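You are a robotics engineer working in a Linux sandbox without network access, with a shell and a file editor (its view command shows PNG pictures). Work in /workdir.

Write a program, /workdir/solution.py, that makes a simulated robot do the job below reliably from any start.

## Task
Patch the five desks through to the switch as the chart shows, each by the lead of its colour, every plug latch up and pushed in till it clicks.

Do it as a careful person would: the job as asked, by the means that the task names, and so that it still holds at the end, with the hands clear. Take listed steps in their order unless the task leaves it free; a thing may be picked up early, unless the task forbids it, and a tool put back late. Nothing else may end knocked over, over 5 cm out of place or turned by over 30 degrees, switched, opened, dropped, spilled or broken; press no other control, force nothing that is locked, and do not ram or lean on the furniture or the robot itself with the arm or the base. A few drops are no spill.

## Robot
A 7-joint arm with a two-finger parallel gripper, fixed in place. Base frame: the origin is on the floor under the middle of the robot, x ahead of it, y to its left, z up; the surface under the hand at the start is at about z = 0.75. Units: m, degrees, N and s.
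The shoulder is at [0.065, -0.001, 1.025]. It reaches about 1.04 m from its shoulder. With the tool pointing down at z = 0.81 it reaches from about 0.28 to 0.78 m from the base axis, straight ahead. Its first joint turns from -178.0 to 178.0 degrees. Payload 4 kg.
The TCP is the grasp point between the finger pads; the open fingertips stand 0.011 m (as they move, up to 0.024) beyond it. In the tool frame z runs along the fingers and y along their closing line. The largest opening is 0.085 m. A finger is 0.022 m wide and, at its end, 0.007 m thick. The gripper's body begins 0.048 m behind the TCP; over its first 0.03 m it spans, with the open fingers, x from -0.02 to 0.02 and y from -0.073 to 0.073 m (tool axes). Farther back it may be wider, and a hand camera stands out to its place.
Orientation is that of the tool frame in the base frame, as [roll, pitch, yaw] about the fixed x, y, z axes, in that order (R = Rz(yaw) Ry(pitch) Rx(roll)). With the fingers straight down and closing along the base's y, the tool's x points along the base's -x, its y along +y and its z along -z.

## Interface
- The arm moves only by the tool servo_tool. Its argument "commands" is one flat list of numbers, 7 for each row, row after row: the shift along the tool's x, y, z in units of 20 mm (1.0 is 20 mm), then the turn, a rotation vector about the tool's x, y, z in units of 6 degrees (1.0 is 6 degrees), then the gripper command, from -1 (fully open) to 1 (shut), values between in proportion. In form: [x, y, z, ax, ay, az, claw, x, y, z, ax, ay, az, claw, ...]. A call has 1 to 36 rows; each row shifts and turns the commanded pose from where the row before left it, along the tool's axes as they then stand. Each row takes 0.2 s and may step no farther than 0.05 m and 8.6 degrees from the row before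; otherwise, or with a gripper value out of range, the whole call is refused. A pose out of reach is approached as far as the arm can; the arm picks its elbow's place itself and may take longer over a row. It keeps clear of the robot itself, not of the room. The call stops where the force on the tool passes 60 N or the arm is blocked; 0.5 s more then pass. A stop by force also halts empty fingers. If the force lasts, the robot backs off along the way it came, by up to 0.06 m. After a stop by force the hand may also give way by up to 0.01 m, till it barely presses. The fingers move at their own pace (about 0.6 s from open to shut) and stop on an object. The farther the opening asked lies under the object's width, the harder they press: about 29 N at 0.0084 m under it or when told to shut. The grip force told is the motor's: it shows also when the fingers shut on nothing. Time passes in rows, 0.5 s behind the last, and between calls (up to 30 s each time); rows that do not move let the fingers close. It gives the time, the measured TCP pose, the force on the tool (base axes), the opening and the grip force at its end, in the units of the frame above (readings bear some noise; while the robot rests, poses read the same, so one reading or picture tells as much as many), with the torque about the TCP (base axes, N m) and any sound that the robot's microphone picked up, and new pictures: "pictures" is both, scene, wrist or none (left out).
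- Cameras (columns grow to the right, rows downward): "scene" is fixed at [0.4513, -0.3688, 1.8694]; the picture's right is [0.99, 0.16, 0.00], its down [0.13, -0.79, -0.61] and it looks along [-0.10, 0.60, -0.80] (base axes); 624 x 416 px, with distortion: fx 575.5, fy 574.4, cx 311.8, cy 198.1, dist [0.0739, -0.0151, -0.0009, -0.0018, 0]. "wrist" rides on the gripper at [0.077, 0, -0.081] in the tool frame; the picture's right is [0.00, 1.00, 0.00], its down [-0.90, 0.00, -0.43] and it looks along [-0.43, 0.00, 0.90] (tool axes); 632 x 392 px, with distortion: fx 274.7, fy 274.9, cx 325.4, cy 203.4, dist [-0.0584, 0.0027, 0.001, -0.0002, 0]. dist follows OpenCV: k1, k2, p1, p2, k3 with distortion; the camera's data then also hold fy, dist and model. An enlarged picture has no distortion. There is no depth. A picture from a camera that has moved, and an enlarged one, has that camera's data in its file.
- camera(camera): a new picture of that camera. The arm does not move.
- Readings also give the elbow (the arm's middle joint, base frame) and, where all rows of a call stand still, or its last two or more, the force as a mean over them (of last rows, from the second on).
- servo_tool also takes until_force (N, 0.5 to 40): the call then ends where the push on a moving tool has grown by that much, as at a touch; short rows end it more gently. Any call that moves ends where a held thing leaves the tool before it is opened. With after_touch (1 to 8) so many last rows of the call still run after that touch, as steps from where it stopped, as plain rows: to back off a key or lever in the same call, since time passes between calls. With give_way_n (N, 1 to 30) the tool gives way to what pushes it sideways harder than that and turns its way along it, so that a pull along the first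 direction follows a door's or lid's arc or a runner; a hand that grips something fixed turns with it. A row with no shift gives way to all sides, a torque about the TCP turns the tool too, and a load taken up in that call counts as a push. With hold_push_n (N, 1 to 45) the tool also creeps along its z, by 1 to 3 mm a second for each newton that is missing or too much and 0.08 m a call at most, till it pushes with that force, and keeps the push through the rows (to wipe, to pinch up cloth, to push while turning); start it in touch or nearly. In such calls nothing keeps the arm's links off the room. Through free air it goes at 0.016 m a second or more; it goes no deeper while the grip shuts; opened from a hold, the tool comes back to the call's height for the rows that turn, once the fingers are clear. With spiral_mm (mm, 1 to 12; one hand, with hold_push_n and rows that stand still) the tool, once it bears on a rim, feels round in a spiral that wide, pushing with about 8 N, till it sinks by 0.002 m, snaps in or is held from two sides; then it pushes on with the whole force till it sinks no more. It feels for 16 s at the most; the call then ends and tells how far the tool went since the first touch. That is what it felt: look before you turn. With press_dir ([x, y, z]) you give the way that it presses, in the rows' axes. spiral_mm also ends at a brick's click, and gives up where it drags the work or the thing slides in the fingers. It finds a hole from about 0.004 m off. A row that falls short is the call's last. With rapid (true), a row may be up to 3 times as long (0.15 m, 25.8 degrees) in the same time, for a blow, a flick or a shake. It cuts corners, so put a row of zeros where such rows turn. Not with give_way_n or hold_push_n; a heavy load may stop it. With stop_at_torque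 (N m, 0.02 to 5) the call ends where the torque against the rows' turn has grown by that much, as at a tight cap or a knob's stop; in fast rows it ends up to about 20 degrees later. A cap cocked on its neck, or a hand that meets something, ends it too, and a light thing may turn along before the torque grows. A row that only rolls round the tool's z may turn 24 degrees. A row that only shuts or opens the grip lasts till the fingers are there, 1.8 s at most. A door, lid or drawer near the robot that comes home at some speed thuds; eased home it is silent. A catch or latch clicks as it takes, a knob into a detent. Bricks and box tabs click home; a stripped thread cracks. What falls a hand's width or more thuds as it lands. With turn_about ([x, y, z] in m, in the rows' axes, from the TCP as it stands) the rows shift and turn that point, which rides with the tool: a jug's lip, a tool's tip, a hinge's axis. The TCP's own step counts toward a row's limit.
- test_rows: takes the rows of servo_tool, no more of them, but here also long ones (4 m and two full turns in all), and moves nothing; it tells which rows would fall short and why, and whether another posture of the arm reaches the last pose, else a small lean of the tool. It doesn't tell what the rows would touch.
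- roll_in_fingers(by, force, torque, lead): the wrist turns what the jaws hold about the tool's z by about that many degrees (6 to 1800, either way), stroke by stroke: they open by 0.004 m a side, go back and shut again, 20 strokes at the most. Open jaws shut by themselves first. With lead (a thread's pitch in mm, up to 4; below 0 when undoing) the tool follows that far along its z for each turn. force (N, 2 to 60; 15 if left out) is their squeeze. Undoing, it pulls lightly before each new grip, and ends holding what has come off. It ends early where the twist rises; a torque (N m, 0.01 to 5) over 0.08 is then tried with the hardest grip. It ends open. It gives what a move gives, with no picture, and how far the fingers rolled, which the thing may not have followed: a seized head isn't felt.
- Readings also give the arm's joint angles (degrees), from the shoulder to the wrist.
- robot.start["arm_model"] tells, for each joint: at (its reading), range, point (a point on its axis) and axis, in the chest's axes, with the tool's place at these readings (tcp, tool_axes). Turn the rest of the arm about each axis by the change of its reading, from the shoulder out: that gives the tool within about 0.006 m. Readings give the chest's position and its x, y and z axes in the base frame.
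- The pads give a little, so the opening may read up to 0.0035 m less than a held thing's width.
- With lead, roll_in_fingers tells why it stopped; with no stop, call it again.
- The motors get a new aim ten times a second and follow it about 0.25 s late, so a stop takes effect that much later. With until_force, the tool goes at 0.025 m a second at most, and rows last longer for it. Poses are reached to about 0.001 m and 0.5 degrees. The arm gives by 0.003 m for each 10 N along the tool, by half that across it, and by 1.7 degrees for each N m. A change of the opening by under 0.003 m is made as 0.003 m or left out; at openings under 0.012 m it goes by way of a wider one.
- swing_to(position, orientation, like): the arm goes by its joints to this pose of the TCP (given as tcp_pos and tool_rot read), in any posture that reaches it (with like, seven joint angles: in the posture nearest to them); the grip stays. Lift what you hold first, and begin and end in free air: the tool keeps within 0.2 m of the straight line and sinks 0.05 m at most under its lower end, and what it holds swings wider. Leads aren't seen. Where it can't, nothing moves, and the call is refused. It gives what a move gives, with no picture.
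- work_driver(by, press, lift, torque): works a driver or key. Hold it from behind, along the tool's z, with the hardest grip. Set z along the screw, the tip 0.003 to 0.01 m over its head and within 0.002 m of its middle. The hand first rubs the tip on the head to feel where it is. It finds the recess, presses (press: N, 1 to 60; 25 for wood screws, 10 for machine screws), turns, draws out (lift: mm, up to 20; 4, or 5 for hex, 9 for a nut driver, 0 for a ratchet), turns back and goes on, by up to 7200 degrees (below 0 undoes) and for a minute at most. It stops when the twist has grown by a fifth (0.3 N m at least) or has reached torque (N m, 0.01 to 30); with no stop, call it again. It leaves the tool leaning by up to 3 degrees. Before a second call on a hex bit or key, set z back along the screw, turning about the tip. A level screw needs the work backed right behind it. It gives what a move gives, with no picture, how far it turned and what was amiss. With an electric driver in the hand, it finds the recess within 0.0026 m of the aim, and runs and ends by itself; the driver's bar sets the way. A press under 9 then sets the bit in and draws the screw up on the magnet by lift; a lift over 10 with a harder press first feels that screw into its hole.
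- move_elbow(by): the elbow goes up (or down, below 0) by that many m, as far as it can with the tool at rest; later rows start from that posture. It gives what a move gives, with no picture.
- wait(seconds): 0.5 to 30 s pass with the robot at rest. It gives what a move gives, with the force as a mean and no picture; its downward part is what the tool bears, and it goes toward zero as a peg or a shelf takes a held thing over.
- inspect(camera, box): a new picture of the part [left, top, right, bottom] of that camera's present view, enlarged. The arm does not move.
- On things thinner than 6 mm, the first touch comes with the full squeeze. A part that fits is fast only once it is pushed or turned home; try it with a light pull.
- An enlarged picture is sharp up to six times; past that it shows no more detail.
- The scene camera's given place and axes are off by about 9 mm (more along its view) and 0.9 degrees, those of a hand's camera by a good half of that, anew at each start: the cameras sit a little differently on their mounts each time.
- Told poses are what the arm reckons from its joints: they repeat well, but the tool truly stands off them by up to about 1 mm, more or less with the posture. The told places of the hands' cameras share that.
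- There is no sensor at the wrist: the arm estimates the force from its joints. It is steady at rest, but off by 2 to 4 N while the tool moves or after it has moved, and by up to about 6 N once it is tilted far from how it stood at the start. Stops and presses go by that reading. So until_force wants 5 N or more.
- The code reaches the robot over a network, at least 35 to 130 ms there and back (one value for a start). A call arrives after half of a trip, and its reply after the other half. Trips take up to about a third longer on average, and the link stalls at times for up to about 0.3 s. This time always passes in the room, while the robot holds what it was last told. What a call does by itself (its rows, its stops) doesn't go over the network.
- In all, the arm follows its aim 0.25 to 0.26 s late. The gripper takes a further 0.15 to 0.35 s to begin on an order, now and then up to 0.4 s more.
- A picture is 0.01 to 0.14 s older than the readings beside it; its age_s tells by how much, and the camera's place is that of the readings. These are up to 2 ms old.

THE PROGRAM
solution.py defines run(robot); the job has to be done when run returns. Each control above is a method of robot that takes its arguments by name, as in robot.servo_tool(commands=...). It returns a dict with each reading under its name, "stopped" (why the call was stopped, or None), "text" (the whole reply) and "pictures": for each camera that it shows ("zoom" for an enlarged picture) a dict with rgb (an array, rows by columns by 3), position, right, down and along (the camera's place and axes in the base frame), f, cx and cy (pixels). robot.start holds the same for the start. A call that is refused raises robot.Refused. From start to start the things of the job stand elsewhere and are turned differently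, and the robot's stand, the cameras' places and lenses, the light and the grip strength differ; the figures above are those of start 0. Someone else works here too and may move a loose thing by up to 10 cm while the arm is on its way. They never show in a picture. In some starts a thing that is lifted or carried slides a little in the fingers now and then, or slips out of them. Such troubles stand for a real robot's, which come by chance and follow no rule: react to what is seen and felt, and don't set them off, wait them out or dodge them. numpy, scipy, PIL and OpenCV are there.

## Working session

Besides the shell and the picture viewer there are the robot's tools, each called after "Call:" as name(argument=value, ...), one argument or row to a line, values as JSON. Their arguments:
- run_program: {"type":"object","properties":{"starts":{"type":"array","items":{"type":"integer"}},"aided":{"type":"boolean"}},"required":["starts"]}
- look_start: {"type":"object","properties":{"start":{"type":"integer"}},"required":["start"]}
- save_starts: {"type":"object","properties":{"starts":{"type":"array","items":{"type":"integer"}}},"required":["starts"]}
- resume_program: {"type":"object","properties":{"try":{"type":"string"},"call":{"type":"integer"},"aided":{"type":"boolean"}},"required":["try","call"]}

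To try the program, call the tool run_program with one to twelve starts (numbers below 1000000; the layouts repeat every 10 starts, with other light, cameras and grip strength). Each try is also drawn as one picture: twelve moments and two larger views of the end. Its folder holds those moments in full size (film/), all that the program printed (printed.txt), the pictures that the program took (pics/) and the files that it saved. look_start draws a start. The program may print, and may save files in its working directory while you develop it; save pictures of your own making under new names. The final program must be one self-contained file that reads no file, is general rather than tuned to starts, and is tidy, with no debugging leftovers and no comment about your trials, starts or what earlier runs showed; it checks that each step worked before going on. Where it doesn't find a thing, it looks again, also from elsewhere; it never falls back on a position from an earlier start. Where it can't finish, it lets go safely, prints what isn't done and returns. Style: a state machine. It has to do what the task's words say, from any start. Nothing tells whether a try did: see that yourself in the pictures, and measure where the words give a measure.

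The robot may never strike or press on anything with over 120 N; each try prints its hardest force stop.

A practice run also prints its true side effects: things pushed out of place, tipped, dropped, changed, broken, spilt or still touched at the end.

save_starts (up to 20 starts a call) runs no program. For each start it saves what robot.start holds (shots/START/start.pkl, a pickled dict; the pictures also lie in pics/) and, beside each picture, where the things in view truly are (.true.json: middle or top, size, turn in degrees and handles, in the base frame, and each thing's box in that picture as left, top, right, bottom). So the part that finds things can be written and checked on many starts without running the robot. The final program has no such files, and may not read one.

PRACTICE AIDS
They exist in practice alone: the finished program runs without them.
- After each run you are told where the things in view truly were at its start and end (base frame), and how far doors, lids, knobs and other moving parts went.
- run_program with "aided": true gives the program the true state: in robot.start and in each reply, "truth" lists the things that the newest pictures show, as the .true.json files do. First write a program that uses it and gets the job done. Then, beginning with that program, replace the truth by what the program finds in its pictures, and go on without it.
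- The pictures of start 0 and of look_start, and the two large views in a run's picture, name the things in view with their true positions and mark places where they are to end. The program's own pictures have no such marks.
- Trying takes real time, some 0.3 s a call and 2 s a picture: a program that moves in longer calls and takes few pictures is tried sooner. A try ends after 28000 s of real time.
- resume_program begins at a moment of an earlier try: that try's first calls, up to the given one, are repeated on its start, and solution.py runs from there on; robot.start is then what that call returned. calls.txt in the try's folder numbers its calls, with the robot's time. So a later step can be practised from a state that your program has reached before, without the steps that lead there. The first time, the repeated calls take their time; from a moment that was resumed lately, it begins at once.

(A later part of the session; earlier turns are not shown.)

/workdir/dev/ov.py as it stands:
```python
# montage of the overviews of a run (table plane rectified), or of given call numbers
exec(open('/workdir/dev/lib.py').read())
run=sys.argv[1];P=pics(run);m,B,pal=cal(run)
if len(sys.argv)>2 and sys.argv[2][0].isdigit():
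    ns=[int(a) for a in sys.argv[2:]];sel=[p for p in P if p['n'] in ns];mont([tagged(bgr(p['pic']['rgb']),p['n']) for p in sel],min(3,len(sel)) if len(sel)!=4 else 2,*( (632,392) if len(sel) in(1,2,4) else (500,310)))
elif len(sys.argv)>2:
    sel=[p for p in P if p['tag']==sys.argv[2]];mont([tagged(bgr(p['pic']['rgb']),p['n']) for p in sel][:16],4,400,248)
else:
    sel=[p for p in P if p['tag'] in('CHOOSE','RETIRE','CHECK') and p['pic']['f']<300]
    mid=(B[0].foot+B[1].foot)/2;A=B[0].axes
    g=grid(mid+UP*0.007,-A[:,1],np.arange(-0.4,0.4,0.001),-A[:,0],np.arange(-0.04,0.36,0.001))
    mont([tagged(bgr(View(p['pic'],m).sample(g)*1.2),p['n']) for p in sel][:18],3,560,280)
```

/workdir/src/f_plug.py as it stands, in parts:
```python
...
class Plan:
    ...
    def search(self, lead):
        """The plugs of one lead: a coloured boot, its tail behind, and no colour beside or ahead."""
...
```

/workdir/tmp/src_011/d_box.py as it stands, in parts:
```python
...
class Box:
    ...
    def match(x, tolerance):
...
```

Call:
run_program(
  starts=[0,2,1,9],
  aided=true,
)

```text
start 0: the program ran to its end; ended at 792 s after 493 calls; force stops 0; side effects: none; picture: runs/012_start0/film.png
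truly, at the start (base frame, m): yellow patch lead middle [0.587, 0.305, 0.753]; yellow plug middle [0.453, 0.385, 0.756], turned 62.0 degrees; yellow plug middle [0.472, 0.422, 0.756], turned 62.0 degrees; blue patch lead middle [0.447, 0.111, 0.753]; blue plug middle [0.34, 0.232, 0.756], turned 34.0 degrees; blue plug middle [0.375, 0.255, 0.756], turned 34.0 degrees; red patch lead middle [0.26, 0.569, 0.753]; red plug middle [0.363, 0.444, 0.756], turned -133.0 degrees; red plug middle [0.392, 0.475, 0.756], turned -133.0 degrees; green patch lead middle [0.116, 0.514, 0.753]; green plug middle [0.257, 0.434, 0.756], turned -112.0 degrees; green plug middle [0.272, 0.473, 0.756], turned -112.0 degrees; orange patch lead middle [0.147, 0.363, 0.752]; orange plug middle [0.287, 0.282, 0.756], turned -113.0 degrees; orange plug middle [0.303, 0.321, 0.756], turned -113.0 degrees
truly, at the end (base frame, m): yellow patch lead middle [0.366, 0.393, 0.765]; yellow plug middle [0.298, 0.622, 0.78], turned -45.0 degrees; yellow plug middle [0.537, 0.382, 0.78], turned -44.0 degrees; blue patch lead middle [0.316, 0.397, 0.766]; blue plug middle [0.325, 0.595, 0.78], turned -45.0 degrees; blue plug middle [0.51, 0.41, 0.78], turned -45.0 degrees; red patch lead middle [0.388, 0.365, 0.762]; red plug middle [0.591, 0.329, 0.78], turned -44.0 degrees; red plug middle [0.351, 0.568, 0.78], turned -46.0 degrees; green patch lead middle [0.358, 0.362, 0.761]; green plug middle [0.563, 0.356, 0.78], turned -47.0 degrees; green plug middle [0.379, 0.541, 0.78], turned -44.0 degrees; orange patch lead middle [0.5, 0.291, 0.768]; orange plug middle [0.433, 0.487, 0.78], turned -44.0 degrees; orange plug middle [0.644, 0.275, 0.78], turned -45.0 degrees
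27] near P1(0.3771,0.2535,0.7564 y126.7 p0.2 r0.1 s0.79) notch 0.0015 covered False G(gap22 roll0 run0)
        truth-est [ 1.6 -0.1 -0.4] yaw 0.3 tilt 90 q [   2   53  -76  108 -123  -68   32]
    [430] touched -0.0002
    [432] shut 0.0141 [ 0.0004 -0.0014  0.0001]
    [435] carried [1.7 0.7 1.1] 0.0141
    [436] align P1(0.4856,0.3826,0.7795 y45.7 p0.5 r0.1 s0.68) [ 0.1394 -0.0727 -0.3084] True [ 0.   0.  -0.1] 0.0009
        truth-est [ 0.2  0.7 -0.5] yaw 1.0 tilt 90 q [  18   60  -50   76 -133  -65  -28]
    [438] met 0.0077
    [439] pressed 17 0.0142 [-17.5   0.    6.5] snap
    [440] home 0.0142 [-17.3   0.2   6.5]
    [445] seat P1(0.5087,0.4061,0.7803 y45.6 p-0.1 r-0.1 s0.80) [ 0.7086 -0.2676  0.0255]
[450] t=735 INSPECT blue lead in 008 P1(0.2708,0.2772,0.7563 y145.0 p0.0 r0.0 s0.91)
    [452] near P1(0.2704,0.2781,0.7564 y146.1 p0.1 r0.0 s0.79) notch 0.0016 covered False G(gap22 roll0 run0)
        truth-est [ 1.4  0.  -0.4] yaw -0.1 tilt 90 q [  11   49  -80  118 -124  -65   28]
    [455] touched 0.0036
    [457] shut 0.0141 [-0.0001 -0.0011  0.0038]
    [460] carried [ 1.1 -1.4  2.8] 0.0141
    [461] align P1(0.3004,0.5690,0.7802 y46.0 p0.4 r-0.0 s0.75) [ 0.0557 -0.3386 -0.6253] True [-0.  -0.4 -0.2] 0.0007
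        truth-est [-0.6  0.9 -0.2] yaw 0.6 tilt 90 q [  48   63  -46   64 -136  -69  -47]
    [463] met 0.0049
    [464] pressed 17 0.0084 [-17.3  -4.4   8.4] 
    [465] pressed 24 0.0134 [-24.3  -6.1   8.5] snap
    [466] home 0.0135 [-23.   -5.    8.1]
    [471] seat P1(0.3231,0.5919,0.7803 y45.5 p-0.1 r0.1 s0.80) [-0.2934 -0.0512  0.0185]
    [473] seat P4(0.6426,0.2715,0.7803 y44.1 p0.0 r-0.2 s0.78) [-0.1264 -0.0341 -0.0009]
    [475] seat P2(0.5889,0.3249,0.7803 y45.6 p-0.2 r-0.3 s0.80) [-0.1579 -0.3296  0.0087]
    [477] seat P3(0.5609,0.3521,0.7803 y42.9 p-0.1 r-0.2 s0.80) [-0.644   0.6478  0.0197]
    [479] seat P0(0.5350,0.3780,0.7803 y46.7 p-0.0 r0.1 s0.79) [-0.6443 -0.6749  0.0066]
    [481] seat P1(0.5086,0.4060,0.7803 y44.6 p-0.2 r-0.2 s0.80) [ 0.5851 -0.2213  0.0234]
    [483] seat P4(0.4308,0.4836,0.7803 y46.8 p-0.0 r0.1 s0.81) [-0.8879 -0.8078  0.002 ]
    [485] seat P3(0.3769,0.5378,0.7803 y45.8 p-0.2 r0.0 s0.81) [-0.5731 -0.4044  0.0225]
    [487] seat P2(0.3498,0.5653,0.7803 y44.0 p-0.2 r-0.3 s0.80) [-0.2573  0.1949  0.0154]
    [489] seat P1(0.3233,0.5921,0.7804 y45.5 p0.0 r-0.0 s0.79) [ 0.0038 -0.0282  0.029 ]
    [491] seat P0(0.2964,0.6187,0.7803 y45.7 p-0.1 r0.0 s0.80) [-0.1246 -0.2587  0.0021]
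time 792.3 calls 493

start 2: the program ran to its end; ended at 748 s after 510 calls; force stops 0; side effects: none; picture: runs/012_start2/film.png
truly, at the start (base frame, m): yellow patch lead middle [0.67, 0.162, 0.754]; yellow plug middle [0.581, 0.294, 0.756], turned 24.0 degrees; yellow plug middle [0.604, 0.31, 0.756], turned 33.0 degrees; blue patch lead middle [0.578, 0.153, 0.754]; blue plug middle [0.431, 0.199, 0.756], turned 56.0 degrees; blue plug middle [0.437, 0.244, 0.756], turned 63.0 degrees; red patch lead middle [0.224, 0.513, 0.755]; red plug middle [0.362, 0.427, 0.756], turned -112.0 degrees; red plug middle [0.378, 0.467, 0.757], turned -115.0 degrees; green patch lead middle [0.252, 0.547, 0.753]; green plug middle [0.269, 0.382, 0.756], turned -164.0 degrees; green plug middle [0.337, 0.407, 0.758], turned -161.0 degrees; orange patch lead middle [0.163, 0.35, 0.752]; orange plug middle [0.294, 0.256, 0.756], turned -118.0 degrees; orange plug middle [0.314, 0.293, 0.756], turned -118.0 degrees
truly, at the end (base frame, m): yellow patch lead middle [0.435, 0.266, 0.761]; yellow plug middle [0.536, 0.365, 0.756], turned -19.0 degrees; yellow plug middle [0.573, 0.347, 0.78], turned -44.0 degrees; blue patch lead middle [0.367, 0.349, 0.768]; blue plug middle [0.36, 0.56, 0.78], turned -45.0 degrees; blue plug middle [0.546, 0.374, 0.78], turned -45.0 degrees; red patch lead middle [0.405, 0.328, 0.764]; red plug middle [0.626, 0.294, 0.78], turned -46.0 degrees; red plug middle [0.387, 0.532, 0.78], turned -44.0 degrees; green patch lead middle [0.414, 0.323, 0.764]; green plug middle [0.414, 0.506, 0.78], turned -44.0 degrees; green plug middle [0.599, 0.321, 0.78], turned -45.0 degrees; orange patch lead middle [0.174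, 0.178, 0.037]; orange plug middle [0.018, 0.177, 0.052], turned -97.0 degrees; orange plug middle [0.016, 0.213, 0.052], turned -98.0 degrees
 s0.00)
    [458] near P0(0.5281,0.3440,0.7564 y66.4 p-0.4 r0.0 s0.12) notch -0.0037 covered False None
        truth-est [18.5  1.2 -0.6] yaw 4.6 tilt 90 q [ 54  56  41  59 146 -76  41]
    [458] INSPECT -> TOW
    [458] tow None
[463] t=700 INSPECT yellow lead in 007 P0(0.5274,0.3460,0.7564 y70.0 p0.0 r0.0 s0.59)
    [465] near P0(0.5295,0.3469,0.7563 y67.4 p-0.3 r-0.0 s0.16) notch -0.0048 covered False None
        truth-est [15.3  1.  -0.4] yaw 3.6 tilt 90 q [ 56  55  40  62 147 -74  50]
    [465] INSPECT -> TOW
    [465] tow None
[470] t=707 INSPECT yellow lead in 007 P0(0.5288,0.3474,0.7564 y65.0 p0.0 r0.0 s0.60)
    [472] near P0(0.5287,0.3446,0.7564 y66.7 p-0.4 r0.1 s0.15) notch -0.0039 covered False None
        truth-est [17.8  1.3 -0.5] yaw 4.3 tilt 90 q [ 55  55  40  61 146 -75  46]
    [472] INSPECT -> TOW
    [472] tow None
[477] t=714 INSPECT yellow lead in 007 P0(0.5288,0.3474,0.7564 y65.0 p0.0 r0.0 s0.60)
    [479] near P0(0.5286,0.3441,0.7563 y66.5 p-0.5 r0.1 s0.13) notch -0.0032 covered False None
        truth-est [18.2  1.5 -0.5] yaw 4.5 tilt 90 q [ 55  55  40  60 147 -75  45]
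    [479] INSPECT -> TOW
    [479] tow None
[484] t=721 INSPECT yellow lead in 007 P0(0.5305,0.3464,0.7564 y64.9 p0.0 r0.0 s0.00)
    [486] near P0(0.5301,0.3482,0.7563 y67.6 p-0.3 r0.0 s0.18) notch -0.0050 covered False None
        truth-est [13.8  0.9 -0.4] yaw 3.4 tilt 90 q [ 55  56  41  60 146 -75  46]
    [486] INSPECT -> TOW
    [486] tow None
[491] t=729 INSPECT yellow lead in 007 P0(0.5288,0.3474,0.7564 y65.0 p0.0 r0.0 s0.59)
    [493] near P0(0.5285,0.3443,0.7563 y66.8 p-0.4 r-0.0 s0.13) notch -0.0035 covered False None
        truth-est [18.1  1.3 -0.5] yaw 4.2 tilt 90 q [ 55  56  40  60 146 -75  46]
    [493] INSPECT -> TOW
    [493] tow None
    [495] seat P2(0.6231,0.2911,0.7804 y43.6 p0.0 r-0.2 s0.80) [-0.2228  0.5614 -0.002 ]
    [497] seat P3(0.5967,0.3179,0.7804 y44.3 p0.0 r-0.1 s0.79) [0.2704 0.1369 0.0024]
    [499] seat P0(0.5699,0.3441,0.7804 y46.9 p-0.0 r0.3 s0.80) [ 0.0284 -0.3031  0.004 ]
    [501] seat P1(0.5431,0.3718,0.7804 y45.5 p-0.2 r0.0 s0.79) [0.8653 0.1596 0.0158]
    [503] seat P3(0.4114,0.5032,0.7804 y46.3 p-0.1 r0.2 s0.80) [-0.0304 -0.079   0.0169]
    [505] seat P2(0.3846,0.5298,0.7804 y46.8 p-0.2 r0.2 s0.80) [-0.0517 -0.3366  0.0189]
    [507] seat P1(0.3577,0.5570,0.7804 y45.9 p0.0 r0.2 s0.80) [ 0.3432 -0.0967  0.0077]
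Not done: yellow lead in 007
Not done: orange lead in 012
Not done: orange lead in 6
time 748.4 calls 509

start 1: the program crashed; ended at 1047 s after 588 calls; force stops 0; side effects: patch orange lead is still touched; picture: runs/012_start1/film.png
truly, at the start (base frame, m): yellow patch lead middle [0.483, 0.253, 0.754]; yellow plug middle [0.414, 0.399, 0.756], turned 16.0 degrees; yellow plug middle [0.454, 0.41, 0.756], turned 16.0 degrees; blue patch lead middle [0.61, 0.191, 0.753]; blue plug middle [0.484, 0.293, 0.756], turned 44.0 degrees; blue plug middle [0.514, 0.322, 0.756], turned 44.0 degrees; red patch lead middle [0.318, 0.61, 0.754]; red plug middle [0.416, 0.478, 0.756], turned -143.0 degrees; red plug middle [0.44, 0.51, 0.756], turned -135.0 degrees; green patch lead middle [0.246, 0.644, 0.754]; green plug middle [0.28, 0.49, 0.756], turned -155.0 degrees; green plug middle [0.347, 0.511, 0.756], turned -141.0 degrees; orange patch lead middle [0.226, 0.466, 0.753]; orange plug middle [0.292, 0.318, 0.756], turned -149.0 degrees; orange plug middle [0.327, 0.34, 0.756], turned -148.0 degrees
truly, at the end (base frame, m): yellow patch lead middle [0.375, 0.431, 0.761]; yellow plug middle [0.334, 0.657, 0.78], turned -43.0 degrees; yellow plug middle [0.572, 0.418, 0.78], turned -46.0 degrees; blue patch lead middle [0.35, 0.434, 0.764]; blue plug middle [0.36, 0.63, 0.78], turned -44.0 degrees; blue plug middle [0.545, 0.445, 0.78], turned -46.0 degrees; red patch lead middle [0.448, 0.403, 0.762]; red plug middle [0.626, 0.365, 0.78], turned -46.0 degrees; red plug middle [0.387, 0.604, 0.78], turned -47.0 degrees; green patch lead middle [0.403, 0.47, 0.767]; green plug middle [0.599, 0.392, 0.78], turned -47.0 degrees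; green plug middle [0.414, 0.577, 0.781], turned -44.0 degrees; orange patch lead middle [0.252, 0.413, 0.73]; orange plug middle [0.175, 0.355, 0.519], turned -153.0 degrees; orange plug middle [0.467, 0.523, 0.78], turned -47.0 degrees
0.7563 y-91.2 p0.0 r0.0 s0.00)
    [531] tow [0.2314 0.4281 0.7748] 9 [0.2222 0.5176 0.7748] -137.0082
    [537] touched -0.0005 shut 0.0024
[546] t=961 INSPECT orange lead in 6 P4(0.2022,0.3507,0.7563 y-47.3 p0.0 r0.0 s0.00)
        truth-est [ -29.3  -28.6 -250.3] yaw -24.7 tilt 0 q [  36   26  -34  117 -159  -42 -129]
    [548] INSPECT -> TOW
    [548] tow [0.2344 0.4326 0.7748] 6 [0.2575 0.4879 0.7748] -153.2774
    [554] touched -0.0005 shut 0.0028
[563] t=996 INSPECT orange lead in 6 P4(0.2099,0.3443,0.7563 y-47.0 p0.0 r0.0 s0.00)
        truth-est [ -28.1  -26.5 -252.3] yaw -22.0 tilt 1 q [  34   26  -35  117 -158  -43 -129]
    [565] INSPECT -> TOW
    [565] tow [0.2522 0.4299 0.7748] 12 [0.2165 0.5444 0.7748] -142.8036
    [571] touched -0.0004 shut 0.0032
[580] t=1030 TOW orange lead in 6 P4(0.1876,0.3659,0.7563 y-93.7 p0.0 r0.0 s0.00)
    [580] tow [0.1957 0.4104 0.7748] 8 [0.2756 0.4067 0.7748] -206.0157
    [586] touched -0.0003 shut 0.0024
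Traceback (most recent call last):
  File "solution.py", line 1459, in run
    j = Dev(Spy(robot)); j.states = open('states.pkl', 'wb'); j.run(); print('time', j.robot.last['time_s'], 'calls', j.robot.n)
                                                              ~~~~~^^
  File "solution.py", line 1018, in run
    state = self.step(state)
  File "solution.py", line 1446, in step
    new = Job.step(s, state)
  File "solution.py", line 1021, in step
    return getattr(self, state.name.lower())()
           ~~~~~~~~~~~~~~~~~~~~~~~~~~~~~~~~~^^
  File "solution.py", line 1364, in tow
    arm.follow([(pos + lift, tool_axes(heading)) for pos, heading in path], until_force=9)
    ~~~~~~~~~~^^^^^^^^^^^^^^^^^^^^^^^^^^^^^^^^^^^^^^^^^^^^^^^^^^^^^^^^^^^^^^^^^^^^^^^^^^^^
  File "solution.py", line 113, in follow
    self.note(self.robot.servo_tool(commands=[float(r) for r in rows], **options))
              ~~~~~~~~~~~~~~~~~~~~~^^^^^^^^^^^^^^^^^^^^^^^^^^^^^^^^^^^^^^^^^^^^^^
  File "solution.py", line 1419, in call
    rep = getattr(s._r, name)(**k); s.n += 1
Refused: row 1 steps farther than a row can; nothing moved

start 9: the program ran to its end; ended at 87 s after 44 calls; force stops 0; side effects: none; picture: runs/012_start9/film.png
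truly, at the start (base frame, m): yellow patch lead middle [0.625, -0.08, 0.753]; yellow plug middle [0.57, 0.064, 0.756], turned 28.0 degrees; yellow plug middle [0.608, 0.084, 0.756], turned 28.0 degrees; blue patch lead middle [0.35, -0.108, 0.75]; blue plug middle [0.407, 0.044, 0.756], turned -28.0 degrees; blue plug middle [0.444, 0.024, 0.756], turned -28.0 degrees; red patch lead middle [0.64, 0.338, 0.753]; red plug middle [0.607, 0.187, 0.756], turned 161.0 degrees; red plug middle [0.647, 0.174, 0.756], turned 161.0 degrees; green patch lead middle [0.503, 0.298, 0.753]; green plug middle [0.499, 0.136, 0.756], turned -174.0 degrees; green plug middle [0.541, 0.141, 0.756], turned -174.0 degrees; orange patch lead middle [0.421, 0.335, 0.753]; orange plug middle [0.419, 0.174, 0.756], turned -173.0 degrees; orange plug middle [0.461, 0.179, 0.756], turned -173.0 degrees
truly, at the end (base frame, m): yellow patch lead middle [0.625, -0.08, 0.753]; yellow plug middle [0.57, 0.064, 0.756], turned 28.0 degrees; yellow plug middle [0.608, 0.084, 0.756], turned 28.0 degrees; blue patch lead middle [0.35, -0.108, 0.75]; blue plug middle [0.407, 0.044, 0.756], turned -28.0 degrees; blue plug middle [0.444, 0.024, 0.756], turned -28.0 degrees; red patch lead middle [0.64, 0.338, 0.753]; red plug middle [0.607, 0.187, 0.756], turned 161.0 degrees; red plug middle [0.647, 0.174, 0.756], turned 161.0 degrees; green patch lead middle [0.503, 0.298, 0.753]; green plug middle [0.499, 0.136, 0.756], turned -174.0 degrees; green plug middle [0.541, 0.141, 0.756], turned -174.0 degrees; orange patch lead middle [0.421, 0.335, 0.753]; orange plug middle [0.419, 0.174, 0.756], turned -173.0 degrees; orange plug middle [0.461, 0.179, 0.756], turned -173.0 degrees; patch chart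 middle [0.875, 0.084, 0.883], turned -90.0 degrees
    [16] calibrated [24, 24] 0.9280
    [16] CALIBRATE -> SURVEY
    [30] calibrated [24, 24] 0.9967
    [30] CALIBRATE -> SURVEY
    [44] calibrated [24, 24] 0.8857
    [44] CALIBRATE -> SURVEY
    [44] SURVEY -> RETIRE
Not done: the boxes or the chart could not be made out.
time 86.8 calls 44
```

```bash
cd /workdir && ls runs/012_start2 runs/012_start1 | head -40; cat > dev/brief.py <<'E'
import sys,re
for r in sys.argv[1:]:
    print('=====',r); line=''
    for l in open(f'/workdir/runs/{r}/printed.txt'):
        l=l.rstrip(); m=re.match(r'\[(\d+)\] t=(\d+) (\w+) (\w+) lead in (\w+) P\d\((.*?),(.*?),.*? y(\S+) .* s(\S+)\)',l)
        if m:
            if line: print(line)
            line=f'{m[1]} {m[3][:3]} {m[4][:3]}>{m[5]} ({float(m[6]):.3f},{float(m[7]):.3f}) {float(m[8]):.0f} s{m[9]}';continue
        s=re.sub(r'^\s*\[\d+\] ','',l).strip()
        if s.startswith('near'):
            m=re.search(r's(\S+)\) notch (\S+) covered (\w+) (.*)',s); line+=f' |n{m[1]} k{float(m[2])*1e3:.1f}{" cov" if m[3]=="True" else ""} {m[4].replace("gap","").replace("roll","r").replace("run","u")}'
        elif s.startswith('truth-est'):
            m=re.match(r'truth-est \[(.*?)\] yaw (\S+) tilt (\S+)',s); v=[float(x) for x in m[1].split()]
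            if max(map(abs,v))>1.7 or abs(float(m[2]))>2: line+=f' ERR{v} y{m[2]} t{m[3]}'
        elif s.startswith('touched'):
            w=s.split(); line+=f' h{float(w[1])*1e3:.0f}'+(f' g{float(w[3])*1e3:.1f}' if len(w)>3 else '')
        elif s.startswith('shut'): line+=f' g{float(s.split()[1])*1e3:.1f}'
        elif s.startswith('carried'):
            v=[float(x) for x in re.search(r'\[(.*?)\]',s)[1].split()]
            if max(map(abs,v))>4.5: line+=f' F{v}'
        elif s.startswith('align'):
            m=re.search(r' p(\S+) r\S+ s(\S+)\) \[(.*?)\] (\w+) (\[.*?\]|\w+) (\S+)',s); v=[round(float(x),1) for x in m[3].split()]
            line+=f' |a{m[2]} p{m[1]} x{v[0]} z{v[2]} k{float(m[6])*1e3:.1f}'+(' NONOSE' if m[4]=='False' else '')+(' NOJACK' if m[5]=='False' else '')
        elif s.startswith('met'): line+=f' m{float(s.split()[1])*1e3:.0f}'
        elif s.startswith('pressed'): line+=f' P{s.split()[1]}'+('!' if 'snap' in s else '')
        elif s.startswith('home'): pass
        elif s.startswith('seat'):
            m=re.search(r's(\S+)\) \[\s*(\S+)',s); line+=f' S{float(m[2]):.1f}'+(f'(s{m[1]})' if float(m[1])<0.7 else '')
        elif s.startswith('tow'): line+=' tow'+(' None' if 'None' in s else re.sub(r'\s+',' ',s[3:]).replace(' 0.7748',''))
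        elif s.startswith('chart') or s.startswith('File') or s.startswith('~') or s.startswith('^'): pass
        elif '->' in s: line+=' >'+s.split('-> ')[1][:6]
        else: line+=' ['+s[:90]+']'
    print(line)
E
python3 dev/brief.py 012_start0 012_start2 012_start1
```

```text
runs/012_start1:
cal.pkl
calls.txt
film
film.png
log00.pkl
log01.pkl
log02.pkl
log03.pkl
pics
printed.txt
solution.py
states.pkl

runs/012_start2:
cal.pkl
calls.txt
film
film.png
log00.pkl
log01.pkl
log02.pkl
log03.pkl
log04.pkl
pics
printed.txt
solution.py
states.pkl
===== 012_start0
 [calibrated [24, 24] 0.2080]
28 INS yel>2 (0.480,0.419) 150 s0.87 |n0.78 k2.3 G(22 r-20 u0) h-1 g15.2 |a0.36 p0.4 x-0.1 z-1.8 k-0.8 m0 >ENTER m-0 [spiral 0.0001] >ALIGN |a0.59 p-2.4 x-0.1 z-0.8 k1.0 ERR[-0.4, 2.1, 0.6] y0.6 t92 m0 [spiral 0.0004] >ALIGN |a0.67 p2.2 x-0.2 z-1.1 k0.8 m0 [STOP stopped in row 10: it sank and bears again, or is held from two sides; the commanded ] [spiral 0.0045] P17 P24 P31 P38 S-8.2 >REGRIP >PUSH P17 P24 P31 P38 P45 [STOP stopped in row 2: the arm was blocked (hand on something outside); the commanded pose] [STOP stopped in row 4: the arm was blocked (hand on something outside); the commanded pose] S-3.3 >REGRIP >PUSH P17! S-0.4
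93 INS yel>007 (0.463,0.374) 105 s0.96 |n0.79 k2.2 G(22 r-0 u0) h0 g14.1 |a0.62 p0.3 x0.1 z-0.4 k0.7 m1 >ENTER m-0 [STOP stopped in row 10: it sank and bears again, or is held from two sides; the commanded ] [spiral 0.0104] P17! S0.2
122 INS red>009 (0.388,0.480) -40 s0.90 |n0.79 k1.9 G(22 r0 u0) h0 g14.1 |a0.66 p-0.1 x0.3 z0.1 k0.8 m5 P17! S-0.1
147 INS red>4 (0.343,0.463) -40 s0.94 |n0.79 k1.8 G(22 r0 u0) h-0 g14.1 |a0.69 p-0.5 x0.2 z-0.3 k0.8 m1 >ENTER m-1 [STOP stopped in row 10: it sank and bears again, or is held from two sides; the commanded ] [spiral 0.0066] P17 P24! S0.2
177 INS gre>010 (0.278,0.471) -25 s0.59 |n0.62 k2.2 cov G(22 r0 u42) h-0 g14.1 |a0.76 p-4.2 x1.5 z5.4 k0.8 NONOSE ERR[4.5, 1.3, -6.6] y-0.2 t90 m-6 >ENTER m0 [STOP stopped in row 10: it sank and bears again, or is held from two sides; the commanded ] [spiral 0.0058] P17 P24! S-0.5
208 INS gre>3 (0.341,0.376) -20 s0.93 |n0.77 k2.2 G(22 r0 u0) h0 g14.1 |a0.78 p-0.6 x0.3 z-0.7 k0.7 m0 >ENTER m1 [STOP stopped in row 10: it sank and bears again, or is held from two sides; the commanded ] [spiral 0.0074] P17 P24! S-0.1
238 INS ora>012 (0.180,0.255) -170 s0.59 ERR[-202.2, -3.1, -0.3] y-177.0 t90 >CHOOSE
245 TOW ora>012 (0.177,0.255) -170 s0.60 tow [0.2661 0.2644] 8 [0.346 0.2602] -168.3557 h-0 g4.0
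261 INS ora>012 (0.432,0.278) 10 s0.96 |n0.81 k1.4 G(22 r0 u0) h0 g14.4 |a0.55 p6.8 x0.3 z0.8 k0.6 ERR[-1.2, 1.8, 0.8] y-0.2 t82 m3 P17 P24! S-0.7
288 INS ora>6 (0.389,0.308) 3 s0.00 |n0.33 k-7.1 cov None ERR[-0.2, 1.7, 1.6] y2.3 t89 >TOW tow [0.2602 0.285] 15 [0.2124 0.4272] -22.2017 h-0 g3.6
306 INS ora>6 (0.317,0.316) -60 s0.90 |n0.69 k-0.1 G(22 r0 u0) ERR[0.4, -0.5, 2.4] y-2.0 t92 h8 >CHOOSE
317 TOW ora>6 (0.317,0.313) -70 s0.91 tow [0.2395 0.433] 15 [0.1024 0.4939] -3.1308 h0 g3.6
333 INS ora>6 (0.309,0.505) 35 s0.69 |n0.42 k1.9 cov G(22 r0 u48) h0 g3.6 >CHOOSE
347 INS ora>6 (0.341,0.509) 20 s0.59 |n0.43 k-0.8 cov G(22 r0 u48) h0 g14.1 |a0.36 p-13.7 x0.8 z6.0 k0.0 NOJACK ERR[17.4, -0.3, -0.2] y-0.8 t89 >SET_DO >CHOOSE
368 INS ora>6 (0.579,0.261) -10 s0.97 |n0.68 k1.1 G(22 r-0 u0) ERR[-2.0, 1.5, 5.2] y-2.3 t75 h-0 g15.6 >CHOOSE
381 TOW ora>6 (0.579,0.261) -10 s0.98 tow [0.4676 0.2541] 6 [0.4924 0.3087] 135.6257 h-0 g4.0
397 INS ora>6 (0.613,0.283) -10 s0.97 |n0.77 k1.0 G(22 r14 u0) ERR[-3.3, 2.3, 11.1] y-1.5 t68 h-0 g14.1 |a0.65 p15.0 x1.1 z4.8 k0.0 NONOSE ERR[-5.2, 2.2, 3.6] y0.7 t68 m8 P17 P24 P31! S-0.2
425 INS blu>1 (0.377,0.253) 130 s0.90 |n0.79 k1.5 G(22 r0 u0) h-0 g14.1 |a0.68 p0.5 x0.1 z-0.3 k0.9 m8 P17! S0.7
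450 INS blu>008 (0.271,0.277) 145 s0.91 |n0.79 k1.6 G(22 r0 u0) h4 g14.1 |a0.75 p0.4 x0.1 z-0.6 k0.7 m5 P17 P24! S-0.3 S-0.1 S-0.2 S-0.6 S-0.6 S0.6 S-0.9 S-0.6 S-0.3 S0.0 S-0.1 [time 792.3 calls 493]
===== 012_start2
 [calibrated [24, 24] 0.1922]
28 INS yel>2 (0.607,0.307) 120 s0.85 |n0.79 k2.0 None >TOW tow [0.6744 0.1951 0.7749] 12 [0.6295 0.0839 0.7749] 78.0655 h-0 g4.1
46 INS yel>2 (0.638,0.219) 85 s0.82 |n0.79 k2.0 G(22 r0 u0) h4 g13.9 |a0.58 p-0.1 x0.2 z-0.1 k1.0 m8 P17! S-1.5(s0.43)
72 INS yel>007 (0.556,0.341) 80 s0.80 ERR[-1.8, -2.9, -0.4] y-5.0 t90 >CHOOSE
79 TOW yel>007 (0.556,0.341) 80 s0.81 tow [0.5578 0.1841 0.7749] 7 [0.5732 0.1159 0.7749] 126.9982 h-0 g2.7
95 INS yel>007 (0.551,0.345) 80 s0.89 ERR[-0.2, -1.9, -0.4] y0.0 t90 >CHOOSE
102 TOW yel>007 (0.551,0.345) 80 s0.90 tow [0.5592 0.1771 0.7749] 7 [0.5729 0.1085 0.7749] 124.1515 h-0 g3.2
117 INS red>009 (0.373,0.468) -30 s0.84 |n0.80 k1.8 G(22 r0 u0) h-1 g13.9 |a0.79 p3.4 x0.4 z0.0 k0.5 m6 P17! S0.3
143 INS red>4 (0.360,0.427) -20 s0.88 |n0.77 k2.0 None >TOW tow [0.2928 0.4542 0.7749] 9 [0.2311 0.5198 0.7749] -43.7596 h-0 g3.6
161 INS red>4 (0.285,0.471) -40 s0.87 |n0.75 k1.9 cov G(22 r-0 u48) h-1 g4.1 >CHOOSE
175 INS red>4 (0.326,0.447) -35 s0.82 |n0.75 k1.8 G(22 r0 u0) h4 g13.9 |a0.61 p-0.9 x0.4 z0.5 k0.8 m6 P17! S0.0
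200 INS gre>010 (0.412,0.235) -70 s0.94 |n0.85 k2.6 G(22 r0 u0) ERR[-1.8, -0.5, 9.7] y0.3 t95 h12 >CHOOSE
210 INS gre>010 (0.416,0.268) -35 s0.87 |n0.78 k2.1 cov G(22 r0 u30) h-1 g13.9 |a0.47 p-16.0 x1.1 z6.5 k0.1 ERR[5.9, -1.4, -9.6] y-1.4 t90 m-7 >ENTER m0 [spiral 0.0044] P17 P24 P31 P38 S-8.6(s0.32) S-9.6(s0.31) S-11.1(s0.38) >REGRIP >PUSH P17 P24 P31 P38 [STOP stopped in row 9: the arm was blocked (hand on something outside); the commanded pose] P45 S-15.8 >REGRIP >PUSH P17 P24 P31 [STOP stopped in row 9: the arm was blocked; the commanded pose is now the measured one] P38 P45 >SET_DO >CHOOSE
272 INS gre>010 (0.414,0.481) 40 s0.95 |n0.79 k2.1 G(22 r0 u0) h-0 g13.9 |a0.65 p0.1 x0.2 z-0.7 k0.5 [heard thud, thud, thud [-1.4, 0.9, -0.5]] m8 P17! S-0.1
297 INS gre>3 (0.439,0.425) 10 s0.92 |n0.80 k2.9 G(22 r0 u0) ERR[-0.8, -0.8, 3.3] y-0.3 t104 h-1 g13.9 |a0.81 p-14.1 x0.4 z2.3 k1.3 m10 P17 P24 P31 P38 S-2.7 >REGRIP >PUSH P17! S0.3
334 INS blu>1 (0.469,0.241) 130 s0.83 |n0.61 k1.3 cov G(22 r0 u18) h-1 g13.9 |a0.57 p-0.1 x0.3 z0.1 k1.2 m5 P17 P24! S0.6
361 INS yel>007 (0.532,0.365) 78 s0.00 |n0.20 k-3.6 None ERR[17.2, -0.1, -0.5] y-0.0 t90 >TOW tow None
368 INS yel>007 (0.533,0.343) 80 s0.65 |n0.28 k-3.5 None ERR[13.5, -0.1, -0.5] y0.0 t90 >TOW tow None
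375 INS blu>008 (0.388,0.220) 95 s0.91 |n0.80 k1.9 G(22 r0 u0) h-1 g13.9 |a0.61 p0.1 x0.4 z0.1 k0.7 m7 P17! S0.3
400 INS yel>007 (0.529,0.347) 65 s0.60 |n0.13 k-5.4 None ERR[16.5, 1.0, -0.5] y3.9 t90 >TOW tow None
407 INS yel>007 (0.529,0.347) 65 s0.58 |n0.13 k-4.5 None ERR[17.8, 1.3, -0.5] y4.1 t90 >TOW tow None
414 INS yel>007 (0.529,0.347) 65 s0.60 |n0.16 k-5.3 None ERR[14.8, 0.9, -0.4] y3.5 t90 >TOW tow None
421 INS yel>007 (0.527,0.346) 65 s0.58 |n0.17 k-5.3 None ERR[14.1, 1.1, -0.4] y3.4 t90 >TOW tow None
428 INS yel>007 (0.531,0.347) 65 s0.00 |n0.16 k-4.9 None ERR[14.9, 0.9, -0.4] y3.6 t90 >TOW tow None
435 INS yel>007 (0.529,0.347) 65 s0.59 |n0.16 k-4.9 None ERR[15.3, 1.1, -0.5] y3.7 t90 >TOW tow None
442 INS yel>007 (0.529,0.347) 65 s0.58 |n0.16 k-5.0 None ERR[15.7, 1.0, -0.4] y3.9 t90 >TOW tow None
449 INS yel>007 (0.527,0.346) 65 s0.59 |n0.17 k-5.0 None ERR[15.5, 0.9, -0.4] y3.9 t90 >TOW tow None
456 INS yel>007 (0.530,0.346) 60 s0.00 |n0.12 k-3.7 None ERR[18.5, 1.2, -0.6] y4.6 t90 >TOW tow None
463 INS yel>007 (0.527,0.346) 70 s0.59 |n0.16 k-4.8 None ERR[15.3, 1.0, -0.4] y3.6 t90 >TOW tow None
470 INS yel>007 (0.529,0.347) 65 s0.60 |n0.15 k-3.9 None ERR[17.8, 1.3, -0.5] y4.3 t90 >TOW tow None
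477 INS yel>007 (0.529,0.347) 65 s0.60 |n0.13 k-3.2 None ERR[18.2, 1.5, -0.5] y4.5 t90 >TOW tow None
484 INS yel>007 (0.530,0.346) 65 s0.00 |n0.18 k-5.0 None ERR[13.8, 0.9, -0.4] y3.4 t90 >TOW tow None
491 INS yel>007 (0.529,0.347) 65 s0.59 |n0.13 k-3.5 None ERR[18.1, 1.3, -0.5] y4.2 t90 >TOW tow None S-0.2 S0.3 S0.0 S0.9 S-0.0 S-0.1 S0.3 [Not done: yellow lead in 007] [Not done: orange lead in 012] [Not done: orange lead in 6] [time 748.4 calls 509]
===== 012_start1
 [calibrated [24, 23] 0.1611]
26 INS red>009 (0.436,0.513) -45 s0.90 |n0.78 k1.9 G(22 r8 u0) h-1 g14.0 |a0.67 p-3.6 x-0.0 z-0.4 k0.8 m5 P17! S-0.1
52 INS red>4 (0.410,0.489) -45 s0.94 |n0.79 k2.0 G(22 r0 u0) h-1 g14.0 |a0.67 p-0.1 x0.2 z-0.4 k1.1 m0 >ENTER m5 P17! S-0.2
80 INS yel>2 (0.456,0.406) 105 s0.96 |n0.79 k2.0 G(22 r0 u0) h-1 g14.0 |a0.62 p-0.6 x0.2 z-0.6 k1.1 m8 P17! S-0.4
105 INS yel>007 (0.415,0.396) 105 s0.95 |n0.79 k2.1 G(22 r-0 u0) h-1 g14.0 |a0.67 p-0.2 x0.1 z-1.0 k0.5 m0 >ENTER m0 [STOP stopped in row 10: it sank and bears again, or is held from two sides; the commanded ] [spiral 0.0064] P17 P24 P31 P38 S-5.9 >REGRIP >PUSH P17 P24 P31 P38 P45! [STOP stopped in row 3: the arm was blocked; the commanded pose is now the measured one] S-0.9 [STOP stopped in row 1: the arm was blocked (hand on something outside); the commanded pose]
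150 INS gre>010 (0.338,0.328) -95 s0.93 |n0.80 k2.2 None ERR[0.1, 0.1, 2.7] y1.0 t93 >TOW tow [0.3464 0.4469] 15 [0.4963 0.4508] 27.1997 h-0 g4.0
168 TOW gre>010 (0.461,0.343) -145 s0.67 tow [0.5102 0.4822] 10 [0.4631 0.3939] -29.2720 h-1 g4.0
184 TOW gre>010 (0.461,0.326) -130 s0.88 tow [0.5087 0.3921] 10 [0.4486 0.472] -45.6395 h-0 g4.0
199 INS gre>010 (0.466,0.393) -85 s0.96 |n0.78 k1.8 G(22 r0 u0) h-1 g14.0 |a0.64 p-3.5 x0.4 z-0.4 k1.1 m0 >ENTER m-1 [STOP stopped in row 10: it sank and bears again, or is held from two sides; the commanded ] [spiral 0.0069] P17 P24 P31! S-0.2
231 INS gre>3 (0.289,0.378) -70 s0.91 |n0.38 k2.0 G(22 r0 u0) h4 g14.0 |a0.74 p-1.9 x-0.6 z-2.3 k1.3 ERR[-0.7, -0.7, 2.4] y0.1 t90 m2 >ENTER m-0 [STOP stopped in row 10: it sank and bears again, or is held from two sides; the commanded ] [spiral 0.0063] P17 P24 P31! S-0.2
262 INS blu>1 (0.545,0.291) 140 s0.91 |n0.78 k1.9 cov G(19 r-0 u0) h-1 g14.0 |a0.66 p-2.7 x0.1 z-0.8 k1.0 m7 P17! S-0.5
289 INS blu>008 (0.344,0.308) 155 s0.92 |n0.78 k1.9 G(22 r0 u0) h-1 g14.0 |a0.63 p-0.6 x0.2 z-0.5 k0.7 m0 >ENTER m1 [STOP stopped in row 10: it sank and bears again, or is held from two sides; the commanded ] [spiral 0.0078] P17 P24 P31! S-0.3
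321 INS ora>012 (0.297,0.385) 13 s0.00 ERR[-4.4, -15.8, -0.3] y-72.6 t90 >TOW tow [0.2557 0.3973] 9 [0.1946 0.4634] -72.6870 h-1 g3.2
339 INS ora>012 (0.281,0.400) -60 s0.81 |n0.67 k2.0 cov G(22 r0 u48) h-1 g14.0 |a0.67 p-1.1 x-0.1 z-0.9 k1.0 m8 P17! S0.1
366 TOW ora>6 (0.196,0.333) -100 s0.93 tow [0.2072 0.3963] 9 [0.2308 0.4832] 71.3653 h-0 g3.6
382 TOW ora>6 (0.210,0.310) -95 s0.94 tow [0.2208 0.3897] 15 [0.1341 0.512] 120.9507 h-0 g3.2
397 TOW ora>6 (0.216,0.322) -57 s0.00 tow [0.199 0.4015] 11 [0.1923 0.5113] -152.7888 h4 g0.0
409 INS ora>6 (0.210,0.343) -77 s0.00 ERR[7.3, -14.6, -256.3] y16.9 t0 >TOW tow [0.2191 0.3959] 9 [0.1966 0.4831] -136.2112 h-0 g2.8
427 INS ora>6 (0.207,0.347) -42 s0.00 ERR[-31.7, -27.0, -248.3] y-25.6 t1 >TOW tow [0.1973 0.4097] 8 [0.223 0.4854] -167.3988 h-1 g2.4
444 INS ora>6 (0.205,0.348) -46 s0.00 ERR[-28.3, -27.0, -251.3] y-31.5 t0 >TOW tow [0.1979 0.4063] 8 [0.2189 0.4835] -161.3196 h-0 g2.4
462 INS ora>6 (0.206,0.347) -43 s0.00 ERR[-29.8, -25.7, -252.3] y-34.0 t0 >TOW tow [0.2026 0.4062] 7 [0.2219 0.4735] -159.0912 h-0 g2.8
480 INS ora>6 (0.204,0.349) -44 s0.00 ERR[-34.1, -29.3, -252.3] y-34.7 t1 >TOW tow [0.2051 0.4101] 8 [0.2046 0.4901] -148.8169 h-0 g2.8
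497 INS ora>6 (0.203,0.350) -48 s0.00 ERR[-25.8, -28.1, -251.3] y-29.8 t0 >TOW tow [0.2162 0.4171] 7 [0.2464 0.4803] -164.0699 h-1 g2.8
514 INS ora>6 (0.207,0.345) -49 s0.00 ERR[-26.0, -30.4, -256.3] y-30.2 t1 >TOW tow [0.2397 0.4129] 8 [0.211 0.4876] -140.2110 h-1 g2.8
531 TOW ora>6 (0.188,0.366) -91 s0.00 tow [0.2314 0.4281] 9 [0.2222 0.5176] -137.0082 h-0 g2.4
546 INS ora>6 (0.202,0.351) -47 s0.00 ERR[-29.3, -28.6, -250.3] y-24.7 t0 >TOW tow [0.2344 0.4326] 6 [0.2575 0.4879] -153.2774 h-0 g2.8
563 INS ora>6 (0.210,0.344) -47 s0.00 ERR[-28.1, -26.5, -252.3] y-22.0 t1 >TOW tow [0.2522 0.4299] 12 [0.2165 0.5444] -142.8036 h-0 g3.2
580 TOW ora>6 (0.188,0.366) -94 s0.00 tow [0.1957 0.4104] 8 [0.2756 0.4067] -206.0157 h-0 g2.4 [Traceback (most recent call last):] [got = runpy.run_path("solution.py")["run"](Robot())] [j = Dev(Spy(robot)); j.states = open('states.pkl', 'wb'); j.run(); print('time', j.robot.l] [state = self.step(state)] [new = Job.step(s, state)] [return getattr(self, state.name.lower())()] [arm.follow([(pos + lift, tool_axes(heading)) for pos, heading in path], until_force=9)] [self.note(self.robot.servo_tool(commands=[float(r) for r in rows], **options))] [rep = getattr(s._r, name)(**k); s.n += 1] [return self._answer()] [raise Refused(got["refused"])] [Refused: row 1 steps farther than a row can; nothing moved]
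```

```bash
cd /workdir && python3 dev/ov.py 012_start2
```

```text
(no output)
```

View /workdir/tmp/a.png

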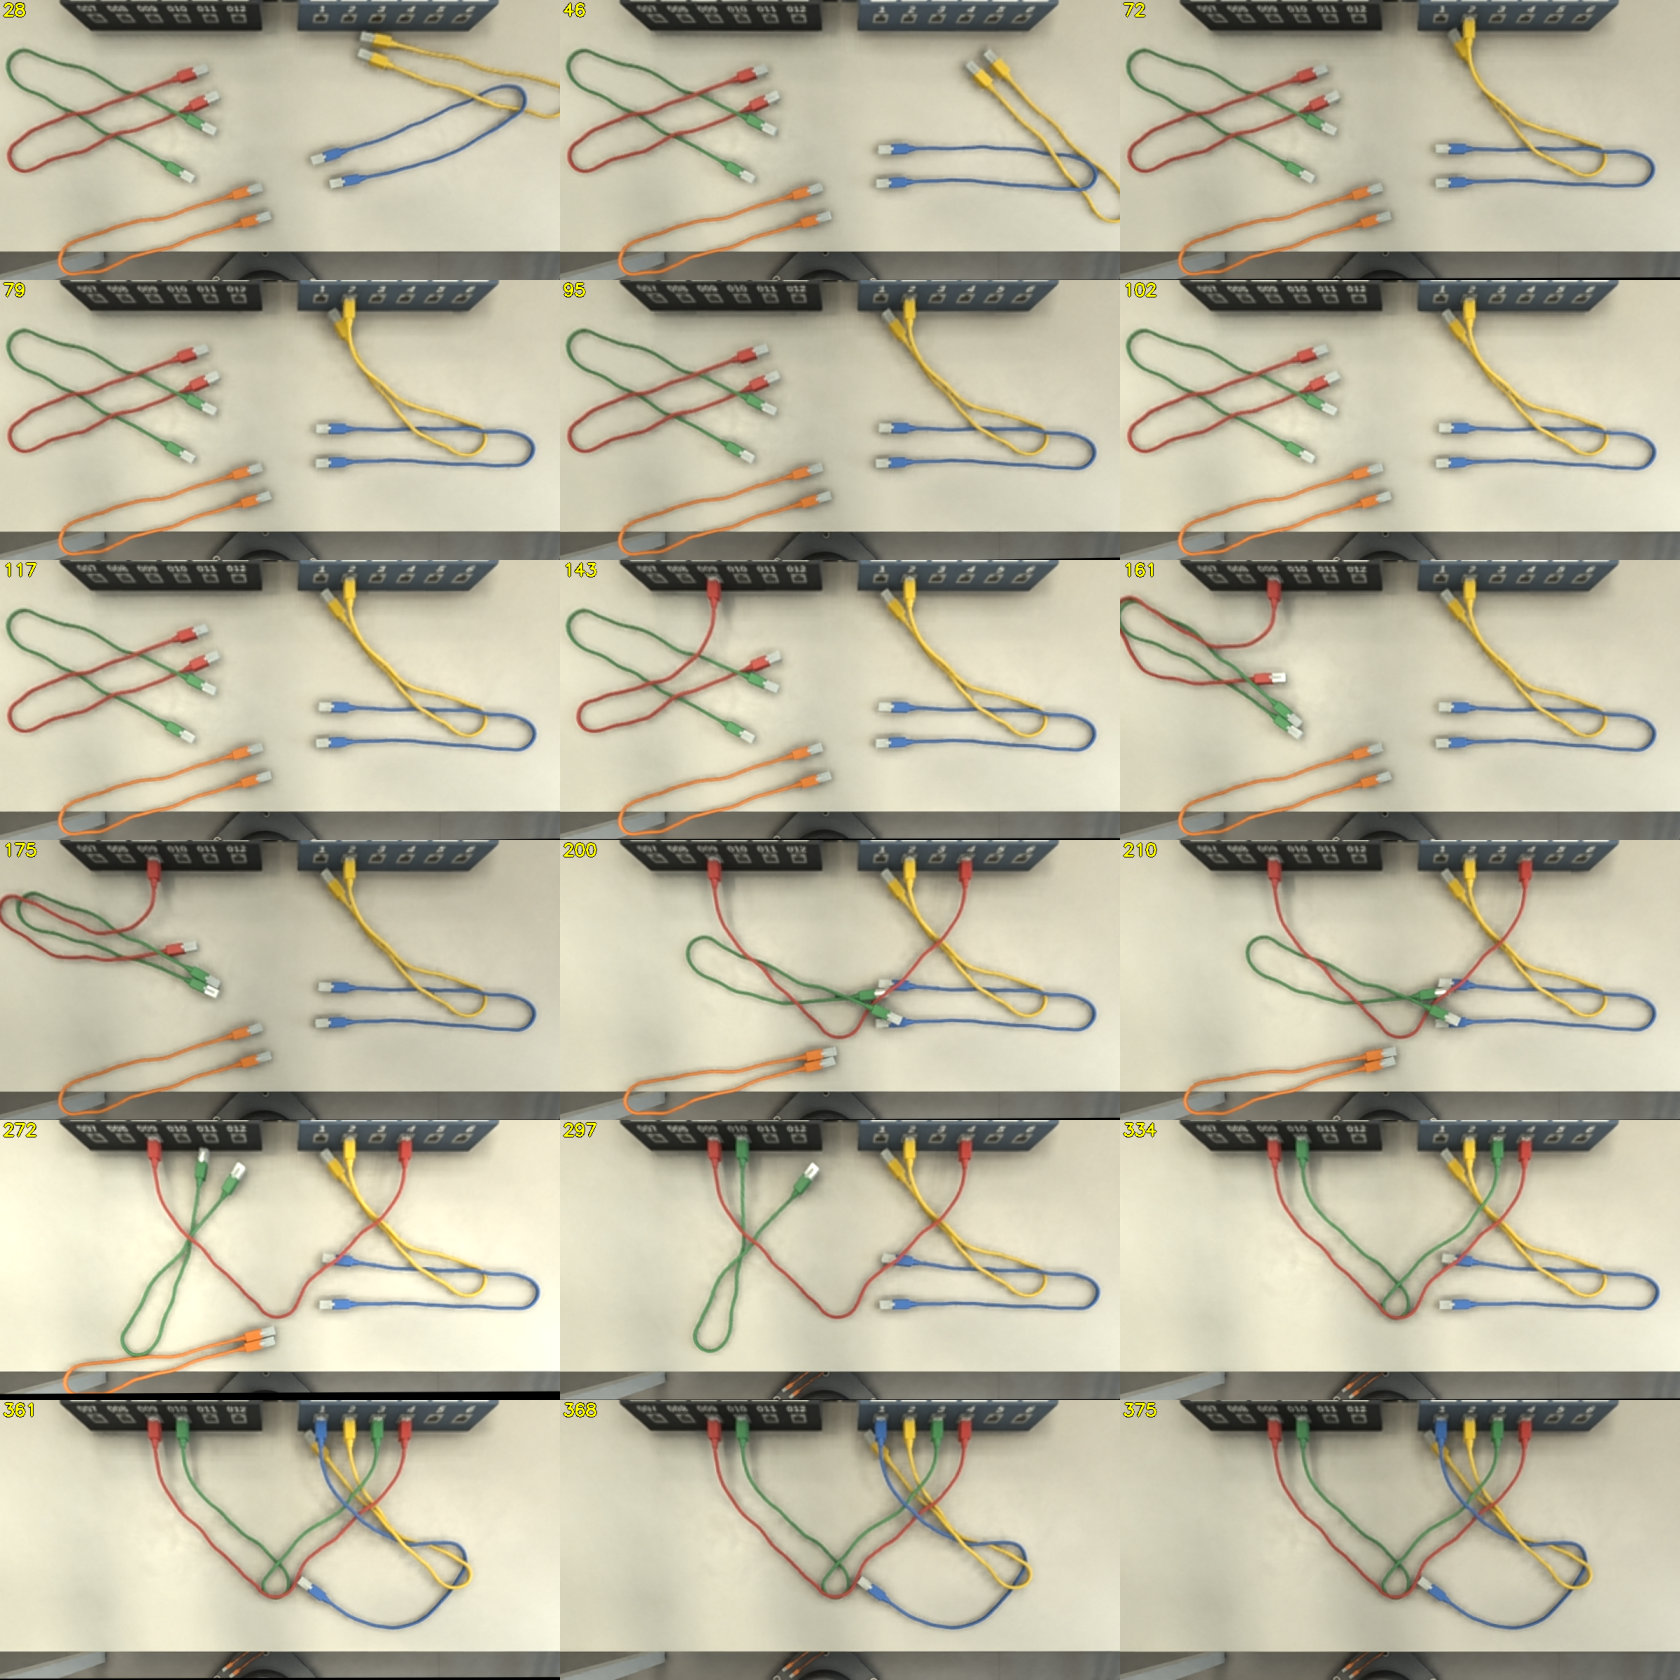

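```bash
cd /workdir && python3 dev/ov.py 012_start1 && cp tmp/a.png tmp/b.png && python3 dev/ov.py 012_start0
```

```text
(no output)
```

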